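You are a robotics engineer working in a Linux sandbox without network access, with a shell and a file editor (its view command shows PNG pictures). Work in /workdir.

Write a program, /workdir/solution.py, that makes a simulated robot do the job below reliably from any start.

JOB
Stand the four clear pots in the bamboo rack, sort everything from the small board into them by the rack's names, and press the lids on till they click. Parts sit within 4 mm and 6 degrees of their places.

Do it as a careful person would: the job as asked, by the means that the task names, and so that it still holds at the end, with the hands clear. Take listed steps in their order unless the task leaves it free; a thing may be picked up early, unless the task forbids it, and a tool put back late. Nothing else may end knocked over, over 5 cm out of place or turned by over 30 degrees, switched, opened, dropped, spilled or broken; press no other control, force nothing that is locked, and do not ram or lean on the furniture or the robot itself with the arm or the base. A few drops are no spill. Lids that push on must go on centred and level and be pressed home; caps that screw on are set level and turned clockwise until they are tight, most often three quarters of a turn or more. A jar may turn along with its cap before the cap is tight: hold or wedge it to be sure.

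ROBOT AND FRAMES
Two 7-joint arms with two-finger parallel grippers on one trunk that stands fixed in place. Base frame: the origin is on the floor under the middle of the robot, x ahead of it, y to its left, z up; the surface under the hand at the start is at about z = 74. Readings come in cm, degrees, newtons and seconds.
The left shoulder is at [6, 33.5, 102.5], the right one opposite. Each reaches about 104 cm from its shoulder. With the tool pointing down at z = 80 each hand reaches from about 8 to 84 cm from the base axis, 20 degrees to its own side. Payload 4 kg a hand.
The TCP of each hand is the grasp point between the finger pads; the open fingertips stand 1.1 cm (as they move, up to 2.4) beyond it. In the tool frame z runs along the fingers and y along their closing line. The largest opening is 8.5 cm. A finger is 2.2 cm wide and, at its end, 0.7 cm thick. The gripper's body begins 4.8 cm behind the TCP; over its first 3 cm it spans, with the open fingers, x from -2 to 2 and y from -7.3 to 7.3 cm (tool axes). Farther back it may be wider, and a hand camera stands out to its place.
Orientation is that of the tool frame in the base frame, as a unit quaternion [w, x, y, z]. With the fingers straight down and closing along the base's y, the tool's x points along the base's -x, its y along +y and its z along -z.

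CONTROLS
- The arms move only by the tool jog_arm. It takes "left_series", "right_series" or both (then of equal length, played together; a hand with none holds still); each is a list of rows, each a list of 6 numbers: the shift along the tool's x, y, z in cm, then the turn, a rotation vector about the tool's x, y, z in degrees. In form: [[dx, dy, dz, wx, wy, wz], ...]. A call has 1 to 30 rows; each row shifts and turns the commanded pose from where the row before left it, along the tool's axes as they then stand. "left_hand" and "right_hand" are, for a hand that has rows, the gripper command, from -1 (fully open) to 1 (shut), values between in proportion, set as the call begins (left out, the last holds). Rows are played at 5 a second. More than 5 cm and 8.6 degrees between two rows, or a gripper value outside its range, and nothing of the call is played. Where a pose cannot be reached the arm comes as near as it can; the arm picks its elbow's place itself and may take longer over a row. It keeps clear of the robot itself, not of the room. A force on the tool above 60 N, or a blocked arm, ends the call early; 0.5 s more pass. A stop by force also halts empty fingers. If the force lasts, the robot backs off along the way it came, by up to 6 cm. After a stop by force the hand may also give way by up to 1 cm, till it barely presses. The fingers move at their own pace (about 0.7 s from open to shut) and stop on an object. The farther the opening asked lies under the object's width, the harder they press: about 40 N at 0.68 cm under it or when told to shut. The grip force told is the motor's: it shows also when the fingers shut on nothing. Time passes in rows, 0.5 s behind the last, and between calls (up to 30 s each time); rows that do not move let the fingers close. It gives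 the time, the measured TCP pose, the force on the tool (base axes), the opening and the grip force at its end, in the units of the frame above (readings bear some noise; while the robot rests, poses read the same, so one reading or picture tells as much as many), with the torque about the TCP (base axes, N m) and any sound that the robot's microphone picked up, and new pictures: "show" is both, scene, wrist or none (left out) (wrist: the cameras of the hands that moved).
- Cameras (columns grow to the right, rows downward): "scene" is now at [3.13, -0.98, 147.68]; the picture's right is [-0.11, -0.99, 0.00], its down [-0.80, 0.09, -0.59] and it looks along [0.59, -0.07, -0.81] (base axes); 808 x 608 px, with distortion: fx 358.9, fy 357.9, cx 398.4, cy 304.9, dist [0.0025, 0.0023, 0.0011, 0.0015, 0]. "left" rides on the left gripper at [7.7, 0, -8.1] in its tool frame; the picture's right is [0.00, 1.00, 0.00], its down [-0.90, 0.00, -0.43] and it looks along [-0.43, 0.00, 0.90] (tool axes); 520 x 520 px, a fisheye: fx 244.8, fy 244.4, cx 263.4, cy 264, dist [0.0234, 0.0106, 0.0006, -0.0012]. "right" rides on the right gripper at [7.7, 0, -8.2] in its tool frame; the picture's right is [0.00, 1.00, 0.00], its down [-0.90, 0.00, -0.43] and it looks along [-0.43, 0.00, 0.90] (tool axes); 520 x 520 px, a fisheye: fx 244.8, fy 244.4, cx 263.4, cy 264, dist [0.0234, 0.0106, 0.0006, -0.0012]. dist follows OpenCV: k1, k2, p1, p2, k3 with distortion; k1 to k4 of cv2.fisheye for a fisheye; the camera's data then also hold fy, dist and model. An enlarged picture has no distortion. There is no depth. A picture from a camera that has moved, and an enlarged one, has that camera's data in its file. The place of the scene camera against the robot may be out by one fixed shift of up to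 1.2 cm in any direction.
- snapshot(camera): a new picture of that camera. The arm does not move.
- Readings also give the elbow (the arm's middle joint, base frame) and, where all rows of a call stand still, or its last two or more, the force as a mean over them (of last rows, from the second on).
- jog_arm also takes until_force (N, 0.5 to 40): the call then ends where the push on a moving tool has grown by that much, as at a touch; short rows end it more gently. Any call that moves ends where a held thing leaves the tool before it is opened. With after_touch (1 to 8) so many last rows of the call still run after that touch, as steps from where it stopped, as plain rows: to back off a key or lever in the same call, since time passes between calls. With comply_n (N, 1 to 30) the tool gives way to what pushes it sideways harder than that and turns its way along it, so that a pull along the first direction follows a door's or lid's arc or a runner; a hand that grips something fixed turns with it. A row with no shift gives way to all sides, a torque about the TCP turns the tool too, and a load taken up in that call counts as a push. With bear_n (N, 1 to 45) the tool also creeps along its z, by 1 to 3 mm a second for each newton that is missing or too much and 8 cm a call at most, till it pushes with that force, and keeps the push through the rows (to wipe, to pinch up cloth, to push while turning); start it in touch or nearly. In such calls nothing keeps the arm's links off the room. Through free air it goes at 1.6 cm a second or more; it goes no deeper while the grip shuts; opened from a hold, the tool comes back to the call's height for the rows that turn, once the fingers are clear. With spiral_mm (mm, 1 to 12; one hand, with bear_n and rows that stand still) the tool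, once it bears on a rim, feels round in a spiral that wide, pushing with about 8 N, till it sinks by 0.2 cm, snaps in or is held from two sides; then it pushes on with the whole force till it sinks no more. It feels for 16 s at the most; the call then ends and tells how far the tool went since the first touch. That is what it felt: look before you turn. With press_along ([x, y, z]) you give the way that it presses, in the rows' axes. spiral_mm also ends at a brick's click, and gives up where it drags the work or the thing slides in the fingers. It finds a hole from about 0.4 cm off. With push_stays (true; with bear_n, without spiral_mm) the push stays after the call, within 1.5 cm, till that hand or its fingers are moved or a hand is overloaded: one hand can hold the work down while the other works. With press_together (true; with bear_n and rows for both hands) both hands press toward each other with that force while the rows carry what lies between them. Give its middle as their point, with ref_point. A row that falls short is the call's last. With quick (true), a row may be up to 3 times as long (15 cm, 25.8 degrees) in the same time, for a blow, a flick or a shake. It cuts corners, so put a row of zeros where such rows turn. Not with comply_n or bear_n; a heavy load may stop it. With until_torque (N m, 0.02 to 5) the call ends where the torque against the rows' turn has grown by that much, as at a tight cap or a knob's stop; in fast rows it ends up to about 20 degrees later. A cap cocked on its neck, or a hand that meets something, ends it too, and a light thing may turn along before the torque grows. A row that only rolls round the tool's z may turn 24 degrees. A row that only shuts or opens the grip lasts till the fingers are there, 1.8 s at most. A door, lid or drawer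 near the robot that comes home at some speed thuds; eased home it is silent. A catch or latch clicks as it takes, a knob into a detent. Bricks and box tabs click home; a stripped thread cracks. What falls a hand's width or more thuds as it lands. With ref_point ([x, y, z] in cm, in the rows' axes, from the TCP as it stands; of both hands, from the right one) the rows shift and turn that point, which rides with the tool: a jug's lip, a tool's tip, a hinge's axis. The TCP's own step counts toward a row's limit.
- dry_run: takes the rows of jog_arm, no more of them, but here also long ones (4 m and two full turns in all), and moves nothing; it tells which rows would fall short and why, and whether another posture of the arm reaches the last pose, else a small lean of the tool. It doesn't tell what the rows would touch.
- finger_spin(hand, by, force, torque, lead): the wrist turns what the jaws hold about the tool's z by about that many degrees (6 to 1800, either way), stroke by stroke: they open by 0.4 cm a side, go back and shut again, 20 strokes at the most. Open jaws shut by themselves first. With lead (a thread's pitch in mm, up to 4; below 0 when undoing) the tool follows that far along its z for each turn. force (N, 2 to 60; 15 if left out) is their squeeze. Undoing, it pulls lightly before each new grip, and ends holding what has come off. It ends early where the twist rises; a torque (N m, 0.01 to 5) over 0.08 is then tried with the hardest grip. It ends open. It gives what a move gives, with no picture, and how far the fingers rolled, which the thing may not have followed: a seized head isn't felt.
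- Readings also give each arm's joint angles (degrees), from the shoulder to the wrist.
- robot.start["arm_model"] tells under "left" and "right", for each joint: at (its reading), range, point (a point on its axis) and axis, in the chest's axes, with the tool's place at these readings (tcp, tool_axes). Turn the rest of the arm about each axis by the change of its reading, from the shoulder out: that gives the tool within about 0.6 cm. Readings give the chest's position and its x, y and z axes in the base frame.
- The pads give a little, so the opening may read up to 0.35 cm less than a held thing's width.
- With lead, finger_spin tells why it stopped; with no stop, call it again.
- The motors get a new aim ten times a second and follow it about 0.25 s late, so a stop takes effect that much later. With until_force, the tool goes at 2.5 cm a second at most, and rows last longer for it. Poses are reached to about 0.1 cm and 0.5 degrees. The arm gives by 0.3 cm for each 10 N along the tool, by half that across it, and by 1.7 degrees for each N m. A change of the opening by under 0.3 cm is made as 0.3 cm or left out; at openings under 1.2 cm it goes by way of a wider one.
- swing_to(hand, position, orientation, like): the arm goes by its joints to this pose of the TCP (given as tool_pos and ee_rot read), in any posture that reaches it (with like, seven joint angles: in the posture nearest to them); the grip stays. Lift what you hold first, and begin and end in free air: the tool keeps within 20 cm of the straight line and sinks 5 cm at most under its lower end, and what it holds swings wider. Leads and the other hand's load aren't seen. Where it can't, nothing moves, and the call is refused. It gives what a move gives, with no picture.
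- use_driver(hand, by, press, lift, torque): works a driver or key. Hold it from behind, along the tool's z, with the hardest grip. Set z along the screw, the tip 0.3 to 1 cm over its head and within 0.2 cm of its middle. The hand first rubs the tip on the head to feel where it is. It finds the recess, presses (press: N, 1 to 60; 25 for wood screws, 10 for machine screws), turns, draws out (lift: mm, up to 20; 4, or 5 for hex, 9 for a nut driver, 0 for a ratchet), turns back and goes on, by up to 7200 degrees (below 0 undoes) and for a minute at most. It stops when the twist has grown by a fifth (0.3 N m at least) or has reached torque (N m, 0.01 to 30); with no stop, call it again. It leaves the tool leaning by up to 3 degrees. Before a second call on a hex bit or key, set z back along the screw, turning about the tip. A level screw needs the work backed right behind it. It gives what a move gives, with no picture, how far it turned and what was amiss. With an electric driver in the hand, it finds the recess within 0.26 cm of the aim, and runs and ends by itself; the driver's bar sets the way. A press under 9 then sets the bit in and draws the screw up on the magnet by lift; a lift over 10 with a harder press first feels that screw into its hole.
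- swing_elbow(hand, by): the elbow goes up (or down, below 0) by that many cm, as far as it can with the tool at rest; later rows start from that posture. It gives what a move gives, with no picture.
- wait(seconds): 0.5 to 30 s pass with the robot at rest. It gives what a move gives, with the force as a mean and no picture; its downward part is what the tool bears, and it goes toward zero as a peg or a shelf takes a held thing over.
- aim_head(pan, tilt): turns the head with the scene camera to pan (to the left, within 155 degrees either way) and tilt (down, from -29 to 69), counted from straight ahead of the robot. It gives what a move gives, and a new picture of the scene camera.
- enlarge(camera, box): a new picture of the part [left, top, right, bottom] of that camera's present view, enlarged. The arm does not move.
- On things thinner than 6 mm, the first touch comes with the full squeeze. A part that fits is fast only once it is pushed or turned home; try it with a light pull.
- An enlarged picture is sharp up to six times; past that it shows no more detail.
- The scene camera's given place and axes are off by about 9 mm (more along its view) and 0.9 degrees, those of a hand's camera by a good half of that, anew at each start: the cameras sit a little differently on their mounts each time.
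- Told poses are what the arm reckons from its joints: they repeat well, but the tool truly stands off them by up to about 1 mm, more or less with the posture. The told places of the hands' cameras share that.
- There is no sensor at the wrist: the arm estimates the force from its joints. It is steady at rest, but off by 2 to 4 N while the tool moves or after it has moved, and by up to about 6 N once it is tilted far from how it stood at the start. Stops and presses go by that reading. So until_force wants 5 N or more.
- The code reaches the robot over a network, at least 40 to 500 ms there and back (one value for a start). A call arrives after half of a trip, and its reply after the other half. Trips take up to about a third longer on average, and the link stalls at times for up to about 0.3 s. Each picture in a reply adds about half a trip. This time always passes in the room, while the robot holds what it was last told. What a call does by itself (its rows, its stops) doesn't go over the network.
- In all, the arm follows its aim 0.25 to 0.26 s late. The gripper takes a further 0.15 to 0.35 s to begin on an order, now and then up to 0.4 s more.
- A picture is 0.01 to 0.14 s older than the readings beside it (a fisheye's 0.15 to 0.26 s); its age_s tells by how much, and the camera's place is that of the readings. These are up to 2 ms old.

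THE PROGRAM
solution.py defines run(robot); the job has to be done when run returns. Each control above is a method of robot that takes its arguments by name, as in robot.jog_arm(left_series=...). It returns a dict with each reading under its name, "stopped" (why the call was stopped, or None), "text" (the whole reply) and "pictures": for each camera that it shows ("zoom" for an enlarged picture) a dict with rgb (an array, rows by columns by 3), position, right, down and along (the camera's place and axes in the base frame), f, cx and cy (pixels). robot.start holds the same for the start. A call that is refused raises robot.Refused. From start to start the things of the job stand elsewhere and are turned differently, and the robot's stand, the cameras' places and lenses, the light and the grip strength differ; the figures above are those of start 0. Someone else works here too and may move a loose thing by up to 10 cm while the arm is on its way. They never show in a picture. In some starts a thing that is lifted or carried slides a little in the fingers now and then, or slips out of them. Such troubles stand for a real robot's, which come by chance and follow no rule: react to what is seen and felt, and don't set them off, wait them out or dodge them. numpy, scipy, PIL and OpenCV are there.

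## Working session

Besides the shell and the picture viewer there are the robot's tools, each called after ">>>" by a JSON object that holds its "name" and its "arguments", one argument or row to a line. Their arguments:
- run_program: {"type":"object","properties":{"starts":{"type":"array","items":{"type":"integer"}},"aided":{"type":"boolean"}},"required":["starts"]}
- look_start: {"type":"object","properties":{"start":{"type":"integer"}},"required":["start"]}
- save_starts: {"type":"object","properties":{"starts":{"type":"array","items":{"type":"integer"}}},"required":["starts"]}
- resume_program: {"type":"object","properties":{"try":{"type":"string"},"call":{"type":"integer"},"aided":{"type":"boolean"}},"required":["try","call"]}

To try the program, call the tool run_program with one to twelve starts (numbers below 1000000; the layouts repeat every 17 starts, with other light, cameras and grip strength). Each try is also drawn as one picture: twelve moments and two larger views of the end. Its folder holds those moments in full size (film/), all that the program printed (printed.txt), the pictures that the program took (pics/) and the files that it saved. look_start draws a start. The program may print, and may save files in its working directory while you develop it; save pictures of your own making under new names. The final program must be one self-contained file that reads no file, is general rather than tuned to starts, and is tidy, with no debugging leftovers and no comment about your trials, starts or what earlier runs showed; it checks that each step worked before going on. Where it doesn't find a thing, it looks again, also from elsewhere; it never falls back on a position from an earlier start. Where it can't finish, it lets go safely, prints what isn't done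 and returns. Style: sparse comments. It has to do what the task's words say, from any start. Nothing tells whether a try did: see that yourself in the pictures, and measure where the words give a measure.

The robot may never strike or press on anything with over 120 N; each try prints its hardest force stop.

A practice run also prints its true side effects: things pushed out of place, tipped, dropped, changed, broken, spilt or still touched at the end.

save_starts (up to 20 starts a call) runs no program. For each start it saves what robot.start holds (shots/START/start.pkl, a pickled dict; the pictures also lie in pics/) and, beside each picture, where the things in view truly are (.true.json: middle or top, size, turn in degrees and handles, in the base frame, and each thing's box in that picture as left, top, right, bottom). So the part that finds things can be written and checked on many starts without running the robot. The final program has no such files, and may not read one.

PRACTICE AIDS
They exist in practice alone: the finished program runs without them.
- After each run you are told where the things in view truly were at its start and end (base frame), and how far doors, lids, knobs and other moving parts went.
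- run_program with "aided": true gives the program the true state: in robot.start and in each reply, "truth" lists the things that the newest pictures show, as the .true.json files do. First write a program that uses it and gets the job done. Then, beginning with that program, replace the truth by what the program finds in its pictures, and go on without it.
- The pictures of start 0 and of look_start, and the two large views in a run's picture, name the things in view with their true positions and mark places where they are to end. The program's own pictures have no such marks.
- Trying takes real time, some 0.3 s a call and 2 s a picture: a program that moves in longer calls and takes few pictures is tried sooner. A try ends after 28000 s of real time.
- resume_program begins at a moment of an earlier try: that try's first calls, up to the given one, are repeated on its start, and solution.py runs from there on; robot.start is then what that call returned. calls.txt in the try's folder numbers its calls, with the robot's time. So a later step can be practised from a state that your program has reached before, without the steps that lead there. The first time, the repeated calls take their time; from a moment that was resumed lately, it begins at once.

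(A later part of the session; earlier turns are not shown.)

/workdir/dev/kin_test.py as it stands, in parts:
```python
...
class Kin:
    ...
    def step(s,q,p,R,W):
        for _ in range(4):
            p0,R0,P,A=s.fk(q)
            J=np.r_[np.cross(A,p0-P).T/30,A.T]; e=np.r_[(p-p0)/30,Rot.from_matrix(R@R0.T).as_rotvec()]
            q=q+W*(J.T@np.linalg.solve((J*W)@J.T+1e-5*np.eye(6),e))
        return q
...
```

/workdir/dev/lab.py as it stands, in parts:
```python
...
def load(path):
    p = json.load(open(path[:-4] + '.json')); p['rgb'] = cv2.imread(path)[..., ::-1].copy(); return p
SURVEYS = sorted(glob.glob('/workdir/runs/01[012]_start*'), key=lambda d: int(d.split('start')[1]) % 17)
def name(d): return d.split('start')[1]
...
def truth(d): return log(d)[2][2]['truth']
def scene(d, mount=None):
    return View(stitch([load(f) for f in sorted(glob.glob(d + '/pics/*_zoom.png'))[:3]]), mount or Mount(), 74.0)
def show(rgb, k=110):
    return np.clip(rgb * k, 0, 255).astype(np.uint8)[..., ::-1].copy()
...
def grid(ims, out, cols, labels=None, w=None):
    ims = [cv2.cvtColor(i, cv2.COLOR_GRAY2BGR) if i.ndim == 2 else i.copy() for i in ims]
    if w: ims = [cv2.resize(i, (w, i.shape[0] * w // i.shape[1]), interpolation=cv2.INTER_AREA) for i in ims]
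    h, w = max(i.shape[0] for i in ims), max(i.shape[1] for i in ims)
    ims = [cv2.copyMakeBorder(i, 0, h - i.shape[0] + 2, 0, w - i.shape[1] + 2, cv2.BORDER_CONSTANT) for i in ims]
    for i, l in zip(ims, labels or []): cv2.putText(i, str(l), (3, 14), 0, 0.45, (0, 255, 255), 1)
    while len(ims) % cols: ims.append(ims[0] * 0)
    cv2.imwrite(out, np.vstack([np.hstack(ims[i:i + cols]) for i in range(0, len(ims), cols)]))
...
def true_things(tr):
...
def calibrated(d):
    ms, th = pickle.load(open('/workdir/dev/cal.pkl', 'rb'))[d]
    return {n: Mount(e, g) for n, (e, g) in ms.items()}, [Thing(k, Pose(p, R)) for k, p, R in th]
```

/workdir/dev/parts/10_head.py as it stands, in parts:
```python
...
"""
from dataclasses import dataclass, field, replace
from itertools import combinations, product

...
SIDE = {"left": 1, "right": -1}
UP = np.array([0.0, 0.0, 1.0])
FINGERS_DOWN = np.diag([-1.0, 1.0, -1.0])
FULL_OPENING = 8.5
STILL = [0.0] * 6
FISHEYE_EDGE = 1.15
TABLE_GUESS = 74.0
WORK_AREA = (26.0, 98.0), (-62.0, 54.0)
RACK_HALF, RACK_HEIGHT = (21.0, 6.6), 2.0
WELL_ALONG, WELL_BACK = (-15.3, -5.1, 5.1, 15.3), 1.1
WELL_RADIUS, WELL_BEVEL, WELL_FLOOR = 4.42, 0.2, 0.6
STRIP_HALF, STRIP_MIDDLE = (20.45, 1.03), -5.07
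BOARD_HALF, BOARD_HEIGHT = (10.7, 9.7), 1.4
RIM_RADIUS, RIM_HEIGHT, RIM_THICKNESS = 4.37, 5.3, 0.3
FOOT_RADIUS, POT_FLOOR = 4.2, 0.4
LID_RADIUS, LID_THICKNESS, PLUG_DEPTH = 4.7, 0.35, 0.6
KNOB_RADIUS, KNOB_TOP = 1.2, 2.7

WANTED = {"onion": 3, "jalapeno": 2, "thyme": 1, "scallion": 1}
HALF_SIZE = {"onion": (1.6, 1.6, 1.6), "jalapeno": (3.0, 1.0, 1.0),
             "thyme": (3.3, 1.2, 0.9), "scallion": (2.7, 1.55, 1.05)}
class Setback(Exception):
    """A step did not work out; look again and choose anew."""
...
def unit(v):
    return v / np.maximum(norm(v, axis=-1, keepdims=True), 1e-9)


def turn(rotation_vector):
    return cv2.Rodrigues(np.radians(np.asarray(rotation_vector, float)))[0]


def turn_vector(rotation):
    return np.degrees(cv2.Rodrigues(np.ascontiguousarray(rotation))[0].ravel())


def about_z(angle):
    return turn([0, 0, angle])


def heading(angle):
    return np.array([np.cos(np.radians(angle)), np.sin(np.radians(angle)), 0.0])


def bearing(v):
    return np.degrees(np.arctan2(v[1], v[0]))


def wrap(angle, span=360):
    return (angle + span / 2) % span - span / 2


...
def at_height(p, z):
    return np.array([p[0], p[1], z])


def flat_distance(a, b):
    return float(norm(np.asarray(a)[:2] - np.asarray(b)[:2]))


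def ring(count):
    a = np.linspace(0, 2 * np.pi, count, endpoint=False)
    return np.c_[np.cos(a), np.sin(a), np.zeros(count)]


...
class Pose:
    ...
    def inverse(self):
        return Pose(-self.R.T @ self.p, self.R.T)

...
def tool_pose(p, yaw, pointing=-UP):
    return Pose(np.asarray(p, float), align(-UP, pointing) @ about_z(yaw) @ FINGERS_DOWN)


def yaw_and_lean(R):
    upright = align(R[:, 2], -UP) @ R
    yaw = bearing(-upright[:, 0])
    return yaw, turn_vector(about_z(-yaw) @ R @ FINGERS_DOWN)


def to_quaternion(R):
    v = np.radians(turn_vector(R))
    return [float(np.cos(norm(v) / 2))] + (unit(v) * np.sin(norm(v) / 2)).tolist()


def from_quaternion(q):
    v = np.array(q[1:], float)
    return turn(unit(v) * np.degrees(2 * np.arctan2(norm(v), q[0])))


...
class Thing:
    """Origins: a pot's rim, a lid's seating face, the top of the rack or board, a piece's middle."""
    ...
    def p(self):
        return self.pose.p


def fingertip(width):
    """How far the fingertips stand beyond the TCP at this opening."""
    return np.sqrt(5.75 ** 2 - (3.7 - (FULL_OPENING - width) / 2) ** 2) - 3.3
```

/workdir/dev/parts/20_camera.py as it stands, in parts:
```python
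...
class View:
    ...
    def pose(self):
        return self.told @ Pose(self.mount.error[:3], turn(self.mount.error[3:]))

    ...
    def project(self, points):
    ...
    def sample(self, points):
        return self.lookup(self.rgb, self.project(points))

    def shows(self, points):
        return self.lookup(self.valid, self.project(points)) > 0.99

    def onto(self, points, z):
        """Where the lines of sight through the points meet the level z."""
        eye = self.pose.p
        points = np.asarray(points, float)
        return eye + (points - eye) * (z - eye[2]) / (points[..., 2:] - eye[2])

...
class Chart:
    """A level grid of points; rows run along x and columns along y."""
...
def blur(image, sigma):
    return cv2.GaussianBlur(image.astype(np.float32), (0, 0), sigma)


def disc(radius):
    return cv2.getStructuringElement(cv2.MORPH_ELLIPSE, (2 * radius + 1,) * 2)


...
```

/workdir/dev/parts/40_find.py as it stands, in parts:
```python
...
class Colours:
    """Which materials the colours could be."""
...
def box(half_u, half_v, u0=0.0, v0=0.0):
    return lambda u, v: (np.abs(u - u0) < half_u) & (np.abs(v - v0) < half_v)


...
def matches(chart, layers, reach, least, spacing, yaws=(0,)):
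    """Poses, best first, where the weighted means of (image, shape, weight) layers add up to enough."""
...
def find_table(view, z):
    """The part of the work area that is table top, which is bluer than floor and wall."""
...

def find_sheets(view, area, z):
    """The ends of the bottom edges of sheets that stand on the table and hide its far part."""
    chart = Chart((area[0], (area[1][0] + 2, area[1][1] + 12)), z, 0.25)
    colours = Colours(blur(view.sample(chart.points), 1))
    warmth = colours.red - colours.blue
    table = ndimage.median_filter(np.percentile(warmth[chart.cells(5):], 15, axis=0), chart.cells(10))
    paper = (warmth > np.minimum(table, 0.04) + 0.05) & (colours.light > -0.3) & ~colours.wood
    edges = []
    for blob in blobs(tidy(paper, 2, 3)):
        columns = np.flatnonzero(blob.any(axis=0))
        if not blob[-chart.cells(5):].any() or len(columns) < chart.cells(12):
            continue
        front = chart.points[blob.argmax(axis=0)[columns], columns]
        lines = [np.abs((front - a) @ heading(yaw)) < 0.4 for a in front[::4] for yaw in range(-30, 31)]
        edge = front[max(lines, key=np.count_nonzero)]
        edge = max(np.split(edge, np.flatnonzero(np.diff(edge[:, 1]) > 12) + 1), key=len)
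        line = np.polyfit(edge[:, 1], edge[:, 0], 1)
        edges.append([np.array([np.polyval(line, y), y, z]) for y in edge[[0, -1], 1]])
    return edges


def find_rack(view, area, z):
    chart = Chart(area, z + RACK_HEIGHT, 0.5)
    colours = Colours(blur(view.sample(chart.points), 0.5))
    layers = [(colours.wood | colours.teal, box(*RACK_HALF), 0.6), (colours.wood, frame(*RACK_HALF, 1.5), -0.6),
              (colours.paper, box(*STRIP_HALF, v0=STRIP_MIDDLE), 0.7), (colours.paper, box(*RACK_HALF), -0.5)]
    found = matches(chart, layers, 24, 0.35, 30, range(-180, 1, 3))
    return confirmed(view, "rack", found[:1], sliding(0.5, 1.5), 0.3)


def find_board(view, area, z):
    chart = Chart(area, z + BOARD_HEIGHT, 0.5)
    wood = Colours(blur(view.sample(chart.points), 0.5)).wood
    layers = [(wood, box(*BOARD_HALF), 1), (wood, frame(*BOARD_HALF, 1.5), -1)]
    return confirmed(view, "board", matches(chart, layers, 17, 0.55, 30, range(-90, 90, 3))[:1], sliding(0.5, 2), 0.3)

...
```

View /workdir/dev/m0.png

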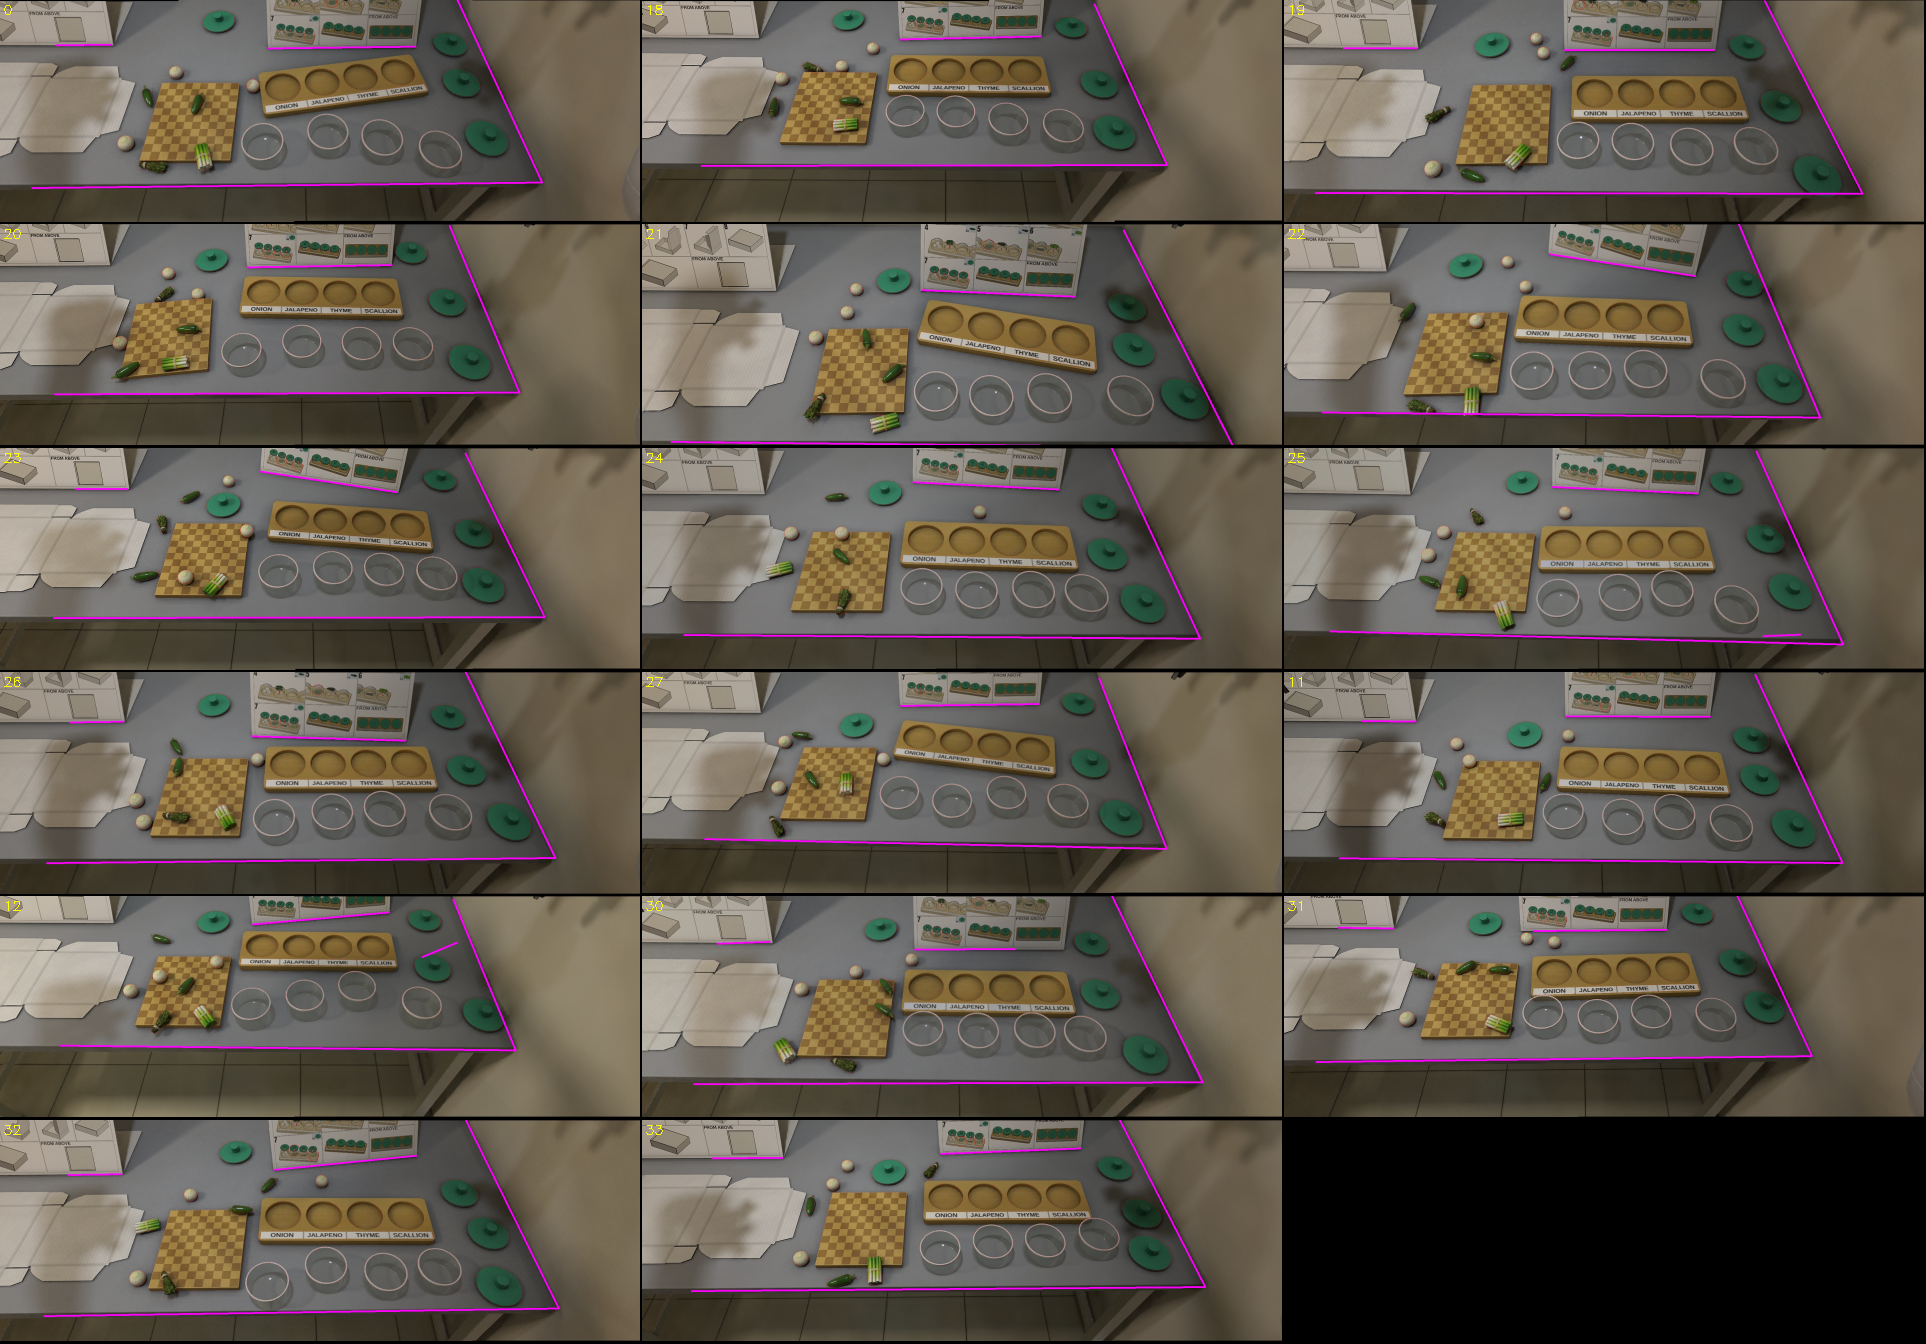

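```bash
cd /workdir/dev && python3 - <<'E'
s=open('parts/10_head.py').read()
s=s.replace('KNOB_RADIUS, KNOB_TOP = 1.2, 2.7\n','KNOB_RADIUS, KNOB_TOP = 1.2, 2.7\nSHEET_HALF, SHEET_HEIGHT, SHEET_LEAN, SHEET_DEPTH = 21.0, 30.0, 15.0, 22.0\n')
open('parts/10_head.py','w').write(s)
s=open('parts/40_find.py').read()
a=s.index('def find_sheets'); b=s.index('def find_rack')
s=s[:a]+'''def find_sheets(view, area, z):
    """Instruction sheets that stand on the table, each by the middle of its bottom edge."""
    chart = Chart(area, z, 0.4)
    colours = Colours(blur(view.sample(chart.points), 0.5))
    paper = np.clip((colours.red - colours.blue) / 0.1, 0, 1) * (colours.light > -0.35) * ~colours.wood
    ends = lambda u, v: box(0.8, 1, SHEET_HALF + 1, 1)(np.abs(u), v)
    layers = [(paper, box(SHEET_HALF, 0.6, v0=0.6), 1), (paper, box(SHEET_HALF, 0.5, v0=-0.6), -1),
              (paper, box(SHEET_HALF - 2, 3, v0=4), 0.5), (paper, ends, -0.2)]
    return [Thing("sheet", pose) for _, pose in matches(chart, layers, 23, 0.7, 36, np.arange(-116, -63, 1.0))]


def read_labels(view, rack):
    """The name in front of each well, by likeness to the names written out."""
    v, u = np.mgrid[0.85:-0.85:-0.05, -4.7:4.7:0.05]
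    likeness = []
    for along in WELL_ALONG:
        light = view.sample(rack.pose @ np.dstack([u + along, v + STRIP_MIDDLE, 0 * u])).mean(axis=2)
        ink = 1 - light / blur(cv2.dilate(light, disc(12)), 8)
        likeness.append([max(cv2.matchTemplate(ink, written(name, width), cv2.TM_CCOEFF_NORMED).max()
                             for width in np.arange(0.9, 1.2, 0.02)) for name in WANTED])
    wells, names = optimize.linear_sum_assignment(likeness, maximize=True)
    read_labels.debug = np.array(likeness)
    return {list(WANTED)[name]: int(well) for well, name in zip(wells, names)}


def written(name, letter_width):
    page = np.zeros((200, 1000), np.uint8)
    cv2.putText(page, name.upper(), (20, 150), cv2.FONT_HERSHEY_SIMPLEX, 4, 255, 12)
    x, y, width, height = cv2.boundingRect(page)
    size = min(176, int(20 * letter_width * len(name))), 24
    word = cv2.resize(page[y:y + height, x:x + width], size, interpolation=cv2.INTER_AREA)
    return blur(np.pad(word, ((2, 2), ((180 - size[0]) // 2,) * 2)), 2)


'''+s[b:]
open('parts/40_find.py','w').write(s)
E
cat > t6.py <<'E'
from lab import *
ims=[]
for d in SURVEYS:
    m,th=calibrated(d); v=scene(d,m['scene']); T=true_things(truth(d))
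    area=find_table(v,74); rack=find_rack(v,area,74)[0]
    sh=find_sheets(v,((rack.p[0]+3,100),(area[1][0],85)),74)
    lab_=read_labels(v,rack); L=read_labels.debug
    print(name(d),list(lab_.values()),np.diag(L),(L-np.eye(4)).max(1),[(s.p[:2].round(1).tolist(),round(bearing(s.pose.R[:,0]))) for s in sh])
    im=show(v.rgb)
    for s in sh:
        t=np.tan(np.radians(SHEET_LEAN))*30
        c=s.pose@[[-21,t,30],[-21,0,0],[21,0,0],[21,t,30]]
        cv2.polylines(im,[v.project(c).astype(np.int32)],False,(255,0,255),2)
    ims.append(im[:260,:1400])
grid(ims,'m0.png',3,[name(d) for d in SURVEYS],w=640)
E
python3 t6.py
```

```text
0 [0, 1, 2, 3] [0.97 0.78 0.92 0.89] [0.56 0.31 0.6  0.34] [([64.0, 59.7], -90), ([75.2, -14.7], -90)]
18 [0, 1, 2, 3] [0.95 0.74 0.91 0.88] [0.55 0.29 0.58 0.32] [([81.4, -7.9], -88), ([68.6, 66.1], -90)]
19 [0, 1, 2, 3] [0.96 0.75 0.91 0.88] [0.56 0.3  0.58 0.32] [([61.0, 56.3], -90), ([75.4, -17.3], -89)]
20 [0, 1, 2, 3] [0.95 0.73 0.88 0.86] [0.52 0.28 0.57 0.31] [([79.6, -6.2], -90), ([69.6, 66.2], -90)]
21 [0, 1, 2, 3] [0.95 0.73 0.88 0.87] [0.54 0.29 0.58 0.3 ] [([58.4, 59.5], -90), ([70.0, -14.9], -93)]
22 [0, 1, 2, 3] [0.97 0.76 0.91 0.88] [0.55 0.31 0.57 0.32] [([60.8, 61.2], -90), ([78.4, -10.4], -102)]
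23 [0, 1, 2, 3] [0.96 0.74 0.89 0.85] [0.58 0.29 0.6  0.28] [([84.2, -8.3], -103), ([68.6, 64.5], -90)]
24 [0, 1, 2, 3] [0.97 0.75 0.9  0.87] [0.52 0.3  0.57 0.31] [([59.9, 58.2], -90), ([79.1, -11.8], -94)]
25 [0, 1, 2, 3] [0.97 0.76 0.9  0.88] [0.52 0.29 0.58 0.34] [([59.7, 57.0], -90), ([78.5, -10.6], -92)]
26 [0, 1, 2, 3] [0.97 0.76 0.91 0.88] [0.56 0.3  0.59 0.34] [([61.1, 61.3], -90), ([69.1, -7.9], -93)]
27 [0, 1, 2, 3] [0.97 0.78 0.92 0.89] [0.55 0.31 0.59 0.32] [([84.3, -6.6], -88), ([69.5, 64.6], -90)]
11 [0, 1, 2, 3] [0.96 0.74 0.9  0.87] [0.53 0.29 0.57 0.3 ] [([60.5, 61.2], -90), ([78.1, -13.6], -90)]
12 [0, 1, 2, 3] [0.97 0.76 0.92 0.89] [0.56 0.31 0.61 0.33] [([88.2, -7.4], -82), ([76.6, 65.8], -90)]
30 [0, 1, 2, 3] [0.96 0.76 0.91 0.88] [0.52 0.29 0.57 0.32] [([60.6, 61.1], -90), ([83.0, -16.1], -91)]
31 [0, 1, 2, 3] [0.95 0.72 0.89 0.86] [0.55 0.3  0.58 0.29] [([79.9, -7.2], -90), ([65.1, 58.8], -90)]
32 [0, 1, 2, 3] [0.95 0.76 0.91 0.89] [0.54 0.31 0.58 0.32] [([60.6, 61.3], -90), ([79.0, -13.5], -83)]
33 [0, 1, 2, 3] [0.96 0.75 0.92 0.88] [0.55 0.3  0.58 0.31] [([65.9, 58.0], -90), ([82.7, -21.2], -87)]
```

View /workdir/dev/m0.png

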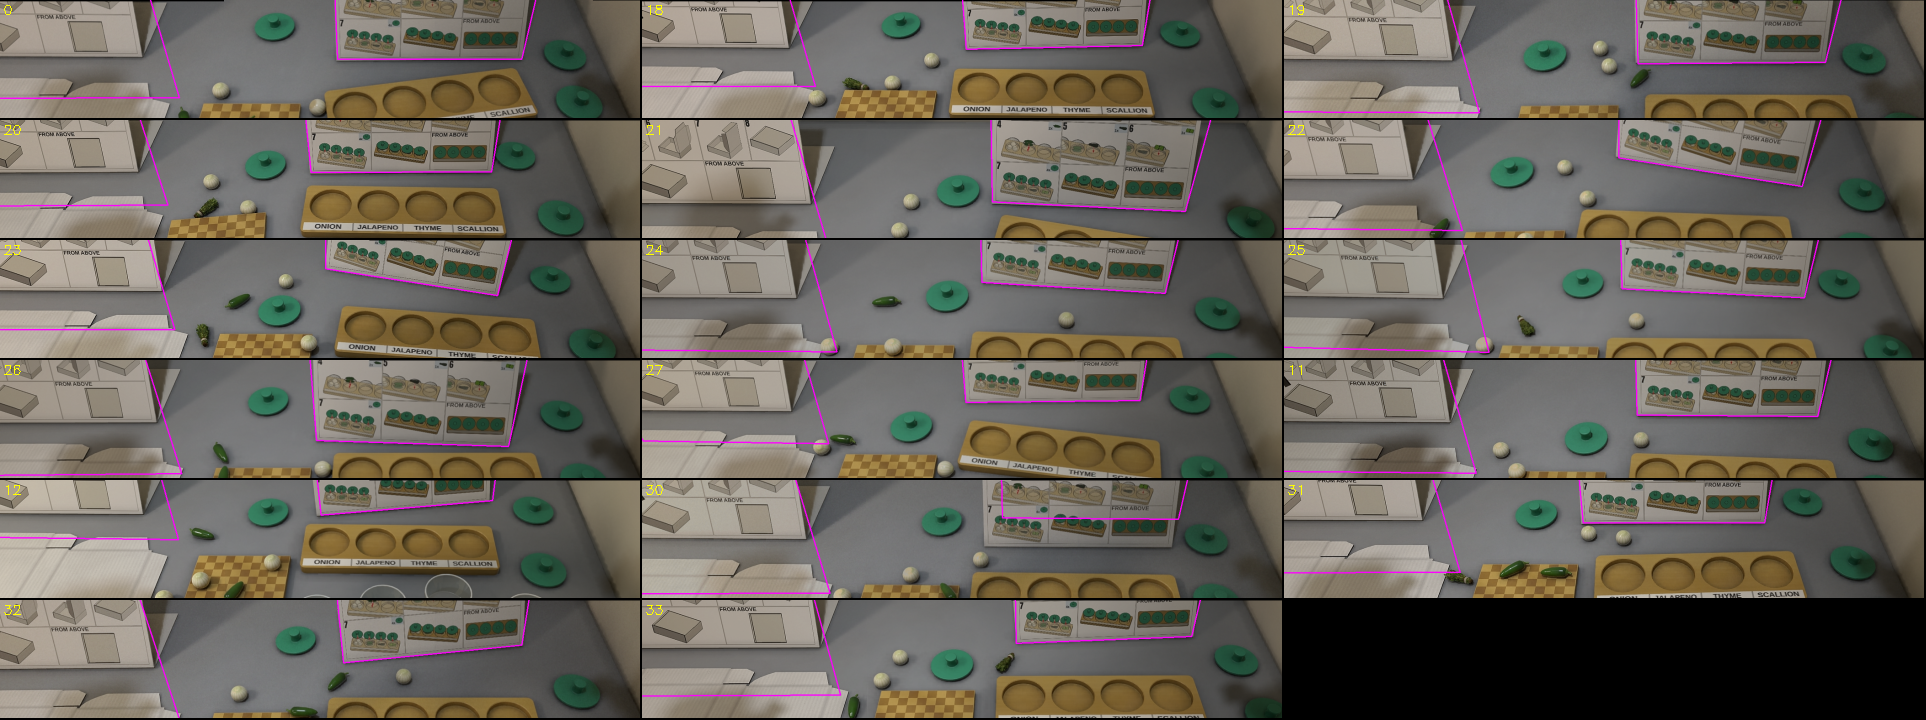

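```bash
cd /workdir/dev && python3 - <<'E'
s=open('parts/40_find.py').read()
a=s.index('    chart = Chart(area, z, 0.4)'); b=s.index('def read_labels')
s=s[:a]+'''    chart = Chart(area, z, 0.4)
    colours = Colours(blur(view.sample(chart.points), 0.5))
    warmth = np.where(colours.wood, 0, colours.red - colours.blue)
    warmer, lighter = (ndimage.correlate1d(image, [-1, 0, 0, 0, 1], axis=0) for image in (warmth, colours.light))
    edge = np.clip(warmer / 0.07, -1, 1) * (lighter > 0) * view.shows(chart.points)
    layers = [(edge, box(SHEET_HALF, 0.6), 1), (edge, box(SHEET_HALF + 2, 0.6), -0.3)]
    return [Thing("sheet", pose) for _, pose in matches(chart, layers, 24, 0.3, 36, np.arange(-116, -63, 1.0))]


'''+s[b:]
open('parts/40_find.py','w').write(s)
s=open('t6.py').read()
s=s.replace(",np.diag(L),(L-np.eye(4)).max(1)","")
open('t6.py','w').write(s)
E
python3 t6.py
```

```text
0 [0, 1, 2, 3] [([74.8, -14.3], -90), ([76.0, 68.1], -90)]
18 [0, 1, 2, 3] [([81.4, -11.1], -88), ([81.0, 64.5], -90)]
19 [0, 1, 2, 3] [([75.4, -16.9], -90), ([75.8, 63.5], -90)]
20 [0, 1, 2, 3] [([79.2, -6.2], -90), ([80.0, 69.0], -90)]
21 [0, 1, 2, 3] [([69.6, -15.3], -92), ([70.0, 61.9], -90)]
22 [0, 1, 2, 3] [([78.4, -10.4], -102), ([74.8, 73.6], -90)]
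23 [0, 1, 2, 3] [([84.2, -7.9], -103), ([80.6, 64.1], -90)]
24 [0, 1, 2, 3] [([79.1, -11.4], -94), ([74.7, 68.2], -90)]
25 [0, 1, 2, 3] [([78.5, -10.2], -92), ([74.5, 67.8], -90)]
26 [0, 1, 2, 3] [([69.1, -7.5], -93), ([76.3, 64.1], -90)]
27 [0, 1, 2, 3] [([84.3, -7.0], -88), ([79.5, 67.8], -89)]
11 [0, 1, 2, 3] [([77.7, -13.6], -90), ([74.9, 64.4], -90)]
12 [0, 1, 2, 3] [([87.8, -6.2], -82), ([84.6, 73.4], -89)]
30 [0, 1, 2, 3] [([73.4, -12.5], -90), ([76.6, 63.9], -91)]
31 [0, 1, 2, 3] [([79.5, -9.2], -90), ([80.7, 67.2], -90)]
32 [0, 1, 2, 3] [([79.0, -13.9], -83), ([75.8, 65.3], -90)]
33 [0, 1, 2, 3] [([82.7, -21.6], -87), ([80.3, 64.0], -90)]
```

```bash
cd /workdir/dev && python3 - <<'E'
s=open('parts/40_find.py').read()
s=s.replace('''    layers = [(edge, box(SHEET_HALF, 0.6), 1), (edge, box(SHEET_HALF + 2, 0.6), -0.3)]
''','''    paper = np.clip(warmth / 0.1, 0, 1)
    layers = [(edge, box(SHEET_HALF, 0.6), 1), (paper, box(SHEET_HALF, 1, v0=1.2), 2), (paper, box(SHEET_HALF + 2, 1, v0=1.2), -2)]
''').replace('24, 0.3, 36,','24, 0.45, 36,')
open('parts/40_find.py','w').write(s)
E
python3 t6.py | cut -d' ' -f1,6-
```

```text
0 [([74.8, -14.7], -90), ([76.0, 70.5], -90)]
18 [([81.4, -8.7], -88), ([81.0, 64.1], -90)]
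19 [([75.4, -17.3], -90), ([75.8, 65.9], -90)]
20 [([79.2, -6.2], -90), ([80.0, 63.8], -90)]
21 [([69.6, -15.3], -92), ([70.0, 66.3], -90)]
22 [([78.4, -10.4], -102), ([74.8, 64.0], -90)]
23 [([84.2, -7.9], -103), ([80.6, 70.5], -90)]
24 [([79.1, -11.8], -94), ([74.7, 71.0], -90)]
25 [([78.5, -10.6], -92), ([74.5, 71.0], -90)]
26 [([69.1, -7.5], -93), ([76.3, 70.9], -90)]
27 [([84.3, -7.0], -88), ([79.5, 63.8], -90)]
11 [([77.7, -13.6], -90), ([74.9, 64.4], -90)]
12 [([87.8, -6.2], -82), ([84.6, 75.0], -89)]
30 [([73.4, -12.5], -91), ([76.6, 70.7], -90)]
31 [([79.5, -6.8], -89), ([80.7, 70.8], -90)]
32 [([79.0, -13.9], -83), ([75.8, 70.9], -90)]
33 [([80.3, 66.0], -90), ([82.7, -21.6], -87)]
```

```bash
cd /workdir/dev && python3 -c "
import pickle;s=pickle.load(open('../shots/0/start.pkl','rb'));m=s['arm_model']['right'];print(m['range'],m['point'],m['tcp'],list(s.keys()))"
cat > parts/50_world.py <<'E'


# ---------------------------------------------------------------- what is where

def box_distance(points, middle, half):
    excess = np.abs(points - middle) - half
    return norm(np.maximum(excess, 0), axis=-1) + np.minimum(excess.max(axis=-1), 0)


def distance_to(kind, local):
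    """Signed distance from points in a thing's own frame to its surface."""
    x, y, z = np.moveaxis(local, -1, 0)
    profile = np.stack([np.hypot(x, y), z], axis=-1)
    if kind == "pot":
        radius = RIM_RADIUS + np.clip(z / RIM_HEIGHT, -1, 0) * (RIM_RADIUS - FOOT_RADIUS)
        return np.hypot(profile[..., 0] - radius, np.maximum(z, 0)) - RIM_THICKNESS / 2
    if kind == "lid":
        return np.minimum(box_distance(profile, 0, (LID_RADIUS, LID_THICKNESS)), box_distance(profile, 0, (KNOB_RADIUS, KNOB_TOP)))
    if kind == "board":
        return box_distance(local, (0, 0, -BOARD_HEIGHT), (*BOARD_HALF, BOARD_HEIGHT))
    if kind == "rack":
        from_well = np.hypot(np.abs(x[..., None] - WELL_ALONG).min(axis=-1), y - WELL_BACK)
        hollow = np.minimum(WELL_RADIUS - from_well, z + RACK_HEIGHT - WELL_FLOOR - POT_FLOOR)
        return np.maximum(box_distance(local, (0, 0, -RACK_HEIGHT), (*RACK_HALF, RACK_HEIGHT)), hollow)
    if kind == "sheet":
        c, s, _ = heading(SHEET_LEAN)
        beyond = np.stack([np.abs(x) - SHEET_HALF, np.maximum(z * s - y * c, (y - SHEET_DEPTH) * c + z * s), z - SHEET_HEIGHT])
        return norm(np.maximum(beyond, 0), axis=0) + np.minimum(beyond.max(axis=0), 0) - WIDE_BERTH
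    rounding = min(HALF_SIZE[kind])
    return box_distance(local, 0, np.subtract(HALF_SIZE[kind], rounding)) - rounding


def spheres_of(kind):
    """Rows of x, y, z, radius that stand for a carried thing."""
    if kind == "pot":
        rings = [(RIM_RADIUS - 0.2, -0.2), (FOOT_RADIUS - 0.2, 0.4 - RIM_HEIGHT), (FOOT_RADIUS / 2, 0.4 - RIM_HEIGHT)]
        return np.vstack([np.c_[radius * ring(16) + z * UP, np.full(16, 0.4)] for radius, z in rings])
    if kind == "lid":
        return np.vstack([np.c_[radius * ring(16), np.full(16, PLUG_DEPTH)] for radius in (2, LID_RADIUS - PLUG_DEPTH)])
    length, width, radius = HALF_SIZE[kind]
    return np.unique([(x * (length - radius), y * (width - radius), 0, radius)
                      for x in (-1, -0.5, 0, 0.5, 1) for y in (-1, 1)], axis=0)


def height_of(kind):
    """How far a thing's origin lies above what it stands on."""
    return {"pot": RIM_HEIGHT, "lid": PLUG_DEPTH}.get(kind) or HALF_SIZE[kind][2]


class World:
    def __init__(self):
        self.table, self.area = TABLE_GUESS, WORK_AREA
        self.rack = self.board = None
        self.sheets, self.things = [], []

    def all(self, *kinds):
        return [thing for thing in self.things if thing.kind in kinds]

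    def seat(self, well):
        """Where the rim of a pot stands in this well."""
        return at_height(self.rack.pose @ [WELL_ALONG[well], WELL_BACK, 0], self.table + WELL_FLOOR + RIM_HEIGHT)

    def well_at(self, p, within):
        return next((well for well in range(len(WELL_ALONG)) if flat_distance(p, self.seat(well)) < within), None)

    def well_of(self, thing):
        """The well that a pot stands in, or whose pot holds a piece or bears a lid."""
        if thing.kind in WANTED:
            return self.well_at(thing.p, FOOT_RADIUS)
        level = self.seat(0)[2] + (RIM_THICKNESS if thing.kind == "lid" else 0)
        upright = thing.pose.tilt < 4 and abs(thing.p[2] - level) < 0.45
        return self.well_at(thing.p, 0.45) if upright else None

    def at(self, well, *kinds):
        return [thing for thing in self.all(*kinds) if self.well_of(thing) == well]

    def levels(self):
        return [self.table + z for z in (WELL_FLOOR + POT_FLOOR, RACK_HEIGHT, BOARD_HEIGHT, 0)]

    def ground(self, p):
        floor, rack, board, table = self.levels()
        if self.well_at(p, WELL_RADIUS) is not None:
            return floor
        for thing, half, level in (self.rack, RACK_HALF, rack), (self.board, BOARD_HALF, board):
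            if thing and box(*half)(*(thing.pose.inverse() @ p)[:2]):
                return level
        return table

    def rest(self, view, piece):
        """Slide a piece along its line of sight till it lies on something."""
        length, _, height = HALF_SIZE[piece.kind]
        for level in self.levels():
            p = view.onto(piece.p, level + height)
            if self.ground(p) == level:
                break
        ends = [self.ground(p + side * (length - 0.8) * piece.pose.R[:, 0]) for side in (1, -1)]
        if level == self.table and piece.kind != "onion" and max(ends) > level:
            p = view.onto(p, (level + max(ends)) / 2 + height)
        piece.pose = Pose(p, piece.pose.R)
        return piece

    def move_rack(self, pose):
        change = pose @ self.rack.pose.inverse()
        for thing in [thing for thing in self.things if self.well_of(thing) is not None]:
            thing.pose = change @ thing.pose
        self.rack.pose = pose

    def gaps(self, spheres, without=()):
        """The least gap to the wall and to each thing nearby, for each set of spheres."""
        points, radii = spheres[..., :3], spheres[..., 3]
        gaps = [(points[..., 1] - self.area[1][0] - WIDE_BERTH - radii).min(axis=-1)]
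        low = points[..., :2][points[..., 2] - radii < self.table + 12]
        for thing in [self.rack, self.board, *self.sheets, *self.things]:
            if thing is None or thing in without:
                continue
            if thing.kind in ("rack", "board", "sheet") or (np.abs(low - thing.p[:2]).max(axis=1) < 11).any():
                gaps.append((distance_to(thing.kind, thing.pose.inverse() @ points) - radii).min(axis=-1))
        return np.stack(gaps, axis=-1)

    def crowding(self, spheres, without=()):
        """A cost for passing close to things; infinite for touching one."""
        gaps = self.gaps(spheres, without)
        clear = (gaps.min(axis=-1) > 0.1) & ((spheres[..., 2] - spheres[..., 3]).min(axis=-1) > self.table + 0.1)
        return np.where(clear, 2 * np.sum(np.maximum(1 - gaps / 0.7, 0) ** 2, axis=-1), np.inf)
E
cat > parts/60_arm.py <<'E'


# ---------------------------------------------------------------- arms

class Link:
    """Calls the robot and keeps its newest readings."""

    def __init__(self, robot):
        self.robot, self.readings, self.snapped = robot, robot.start, False

    def __call__(self, control, **arguments):
        try:
            reply = getattr(self.robot, control)(**arguments)
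        except self.robot.Refused as refusal:
            raise Setback(f"{control} was refused: {refusal}") from refusal
        if "left_tool_pos" in reply:
            self.readings = reply
        self.snapped |= any(word in str(reply.get("heard")) for word in ("snap", "click"))
        return reply


class Chain:
    """An arm's joints, to foresee where it goes on a path."""

    def __init__(self, model, chest):
        self.zero, self.limits = np.array(model["at"], float), np.array(model["range"], float)
        self.points, self.axes = chest @ model["point"], unit(np.array(model["axis"], float)) @ chest.R.T
        self.tool = chest @ Pose(np.array(model["tcp"], float), np.array(model["tool_axes"], float).T)

    def forward(self, angles):
        motion, points, axes = Pose(np.zeros(3)), [], []
        for point, axis, angle in zip(self.points, self.axes, angles - self.zero):
            points.append(motion @ point)
            axes.append(motion.R @ axis)
            R = turn(axis * angle)
            motion = motion @ Pose(point - R @ point, R)
        return motion @ self.tool, np.array(points), np.array(axes)

    def follow(self, angles, poses):
        """The joint angles at the end and spheres for the links all along, or None near a limit."""
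        allowed = np.minimum(JOINT_MARGIN, self.room(angles) - 2)
        links = []
        for pose in poses:
            for _ in range(2):
                tool, points, axes = self.forward(angles)
                slopes = np.vstack([np.cross(axes, tool.p - points).T / 30, axes.T])
                miss = np.r_[np.degrees(pose.p - tool.p) / 30, turn_vector(pose.R @ tool.R.T)]
                angles = angles + slopes.T @ np.linalg.solve(slopes @ slopes.T + 1e-4 * np.eye(6), miss)
            if norm(miss) > 2 or (self.room(angles) < allowed).any():
                return None
            links.append(np.vstack([np.linspace(points[1], points[3], 6)[2:], np.linspace(points[3], points[5], 6)[1:]]))
        return angles, np.dstack([links, np.full((len(links), 9), LINK_RADIUS)])

    def room(self, angles):
        return np.minimum(angles - self.limits[:, 0], self.limits[:, 1] - angles)


@lru_cache(maxsize=None)
def hand_spheres(opening, closed):
    """Rows of x, y, z, radius in the tool frame, for fingers on their way between two openings."""
    inner, tip = opening / 2, fingertip(closed)
    finger = [(x, inner + 0.35, tip - 0.35, 0.35) for x in (-0.8, 0, 0.8)]
    finger += [(x, inner + 0.65, tip - z, 0.65) for x in (-0.5, 0.5) for z in (1.3, 2.1, 2.9, 3.6)]
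    finger += [(x, inner + y, tip - z, r) for x in (-0.5, 0.5) for y, z, r in ((0.9, 4.8, 0.9), (2.1, 5.2, 1.15))]
    finger += [(0, inner / 2 + 3.7, -5.3, 1.9), (0, 5.2, -7.6, 2.1)]
    body = [(0, 0, -8.2, 4.0), (0, 0, -11.5, 4.3), (8.5, 0, -10, 3), (-4.5, 0, -11, 2.7), (5, 2.5, -15, 3), (5, -2.5, -15, 3),
            (0, 0, -16, 4.5), (0, 0, -21, 4.5), (0, 0, -26, 5.5)]
    return np.vstack([finger, np.multiply(finger, (1, -1, 1, 1)), body])


def carried(poses, spheres):
    points = spheres[..., :3] @ np.array([pose.R.T for pose in poses]) + np.array([pose.p for pose in poses])[:, None]
    return np.dstack([points, np.broadcast_to(spheres[..., 3], points.shape[:2])])


@dataclass
class Load:
    thing: Thing
    grip: Pose

    @property
    def spheres(self):
        spheres = spheres_of(self.thing.kind)
        return np.c_[self.grip @ spheres[:, :3], spheres[:, 3]]


class Arm:
    def __init__(self, link, hand):
        start = link.readings
        self.link, self.hand, self.side = link, hand, SIDE[hand]
        self.chain = Chain(start["arm_model"][hand], Pose(np.array(start["chest position"]), np.array(start["chest axes"]).T))
        self.shoulder = self.chain.points[1]
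        self.home = tool_pose(*HOME[hand][:2])
        self.load, self.asked = None, FULL_OPENING

    def reading(self, name):
        return np.array(self.link.readings[f"{self.hand}_{name}"], float)

    @property
    def pose(self):
        return Pose(self.reading("tool_pos"), from_quaternion(self.reading("ee_rot")))

    @property
    def state(self):
        return self.pose, self.reading("joint angles")

    @property
    def width(self):
        return float(np.clip(self.reading("width"), 0, FULL_OPENING))

    @property
    def spheres(self):
        _, links = self.chain.follow(self.reading("joint angles"), [self.pose]) or (None, np.zeros((1, 0, 4)))
        return np.vstack([carried([self.pose], hand_spheres(FULL_OPENING, FULL_OPENING))[0], links[0]])

    def twist(self, pose):
        """The wrist's roll, counted from the one direction that it cannot pass."""
        return self.side * (yaw_and_lean(pose.R)[0] - bearing(pose.p - WRIST * pose.axis - self.shoulder)) % 360

    def effort(self, pose):
        stretch = max(norm(pose.p + rise * UP - WRIST * pose.axis - self.shoulder) for rise in (0, 5))
        twist = self.twist(pose)
        if stretch > 71.5 or not 20 < twist < 340:
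            return np.inf
        return (max(stretch - 63, 0) / 6) ** 2 + (max(45 - twist, 0) / 25) ** 2 + ((twist - 110) / 200) ** 2

    def between(self, start, stops, step=3.0, spin=6.0):
        """Poses along straight legs; the hand turns about the vertical the way that its wrist allows."""
        poses = []
        for a, b in zip([start, *stops], stops):
            (yaw, lean), (last_yaw, last_lean) = yaw_and_lean(a.R), yaw_and_lean(b.R)
            roll = self.side * (self.twist(b) - self.twist(a))
            swing = roll + wrap(last_yaw - yaw - roll)
            count = int(np.ceil(max(norm(b.p - a.p) / step, (abs(swing) + norm(last_lean - lean)) / spin)))
            poses += [Pose(a.p + t * (b.p - a.p), about_z(yaw + t * swing) @ turn(lean + t * (last_lean - lean)) @ FINGERS_DOWN)
                      for t in np.linspace(0, 1, count + 1)[1:]]
        return poses

    def jog(self, rows, opening=None, **options):
        if opening is not None:
            self.asked = opening
            options[f"{self.hand}_hand"] = float(np.clip(1 - 2 * opening / FULL_OPENING, -1, 1))
        reply = self.link("jog_arm", **{f"{self.hand}_series": rows}, **options)
        if self.load and not self.holds():
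            kind, self.load = self.load.thing.kind, None
            raise Setback(f"the {kind} slipped out of the fingers")
        return reply

    def holds(self):
        return self.width > max(self.asked + 0.04, 0.2) and self.reading("gripper_force") > 2

    def play(self, poses, opening=None, **options):
        """Run through the poses; tells why it stopped, if it did."""
        steps = [a.inverse() @ b for a, b in zip([self.pose, *poses], poses)]
        rows = [step.p.tolist() + turn_vector(step.R).tolist() for step in steps] + [STILL]
        for first in range(0, len(rows), 30):
            reply = self.jog(rows[first:first + 30], opening, **options)
            if reply["stopped"] or "out of reach" in reply["text"]:
                return reply["stopped"] or "out of reach"
            opening = None
        return None

    def go(self, stops, opening=None):
        pace = (3.0, 6.0) if self.load else (4.5, 8.0)
        trouble = self.play(self.between(self.pose, stops, *pace), opening)
        if not trouble and self.miss(stops[-1]) > 0.3:
            trouble = self.play(self.between(self.pose, stops[-1:]))
        if trouble or self.miss(stops[-1]) > 0.8:
            raise Setback(f"the {self.hand} hand did not arrive ({trouble})")

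    def miss(self, goal):
        return norm(self.pose.p - goal.p) + 0.1 * norm(turn_vector(goal.R @ self.pose.R.T))

    def feel(self, goal, force=6.0):
        """Go slowly till the goal or a touch; tells how far short of the goal it ended."""
        start = self.pose
        self.play(self.between(start, [goal], 0.5, 2.0), until_force=force)
        return float((goal.p - self.pose.p) @ unit(goal.p - start.p))

    def squeeze(self, width, force):
        """Close by small steps from about this width till the fingers press with the force."""
        for opening in np.arange(width + 0.15, max(width - 1.9, 0.9), -0.3):
            self.jog([STILL] * 3, opening)
            if self.reading("gripper_force") > force:
                break

    def let_go(self, opening):
        self.load = None
        self.jog([STILL] * 4, opening)

    def swing(self, pose):
        self.link("swing_to", hand=self.hand, position=pose.p.tolist(), orientation=to_quaternion(pose.R), like=HOME[self.hand][2])
E
python3 - <<'E'
s=open('parts/10_head.py').read()
s=s.replace('from dataclasses import dataclass, field, replace\nfrom itertools import combinations, product','from collections import Counter\nfrom dataclasses import dataclass, field\nfrom functools import lru_cache\nfrom itertools import product')
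s=s.replace('FISHEYE_EDGE = 1.15\n','''WRIST, LINK_RADIUS, JOINT_MARGIN = 31.0, 6.8, 15.0
HOME = {"left": ((50, 46, 112), 50, [-25, 21, -12, 68, 4, 92, 143]),
        "right": ((54, -34, 113), -45, [12, 24, 23, 62, -9, 96, 143])}
WIDE_BERTH = 0.8
FISHEYE_EDGE = 1.15
''')
open('parts/10_head.py','w').write(s)
E
```

```text
[[-175.0, 175.0], [-126.0, 126.0], [-175.0, 175.0], [2.0, 145.0], [-175.0, 175.0], [-117.0, 117.0], [-175.0, 175.0]] [[6.0, -33.0, -12.84], [5.91, -33.53, 0.0], [16.82, -36.05, 17.82], [27.54, -37.43, 35.88], [43.12, -24.61, 30.6], [51.18, -18.34, 27.8], [51.19, -18.31, 11.05]] [51.21, -18.31, -3.15] ['stopped', 'text', 't', 'left_tool_pos', 'left_ee_rot', 'left_wrist_force', 'left_wrist_torque', 'left_width', 'left_gripper_force', 'left_joint angles', 'left_elbow', 'right_tool_pos', 'right_ee_rot', 'right_wrist_force', 'right_wrist_torque', 'right_width', 'right_gripper_force', 'right_joint angles', 'right_elbow', 'chest position', 'chest axes', 'head pan, tilt', 'pictures', 'arm_model']
```

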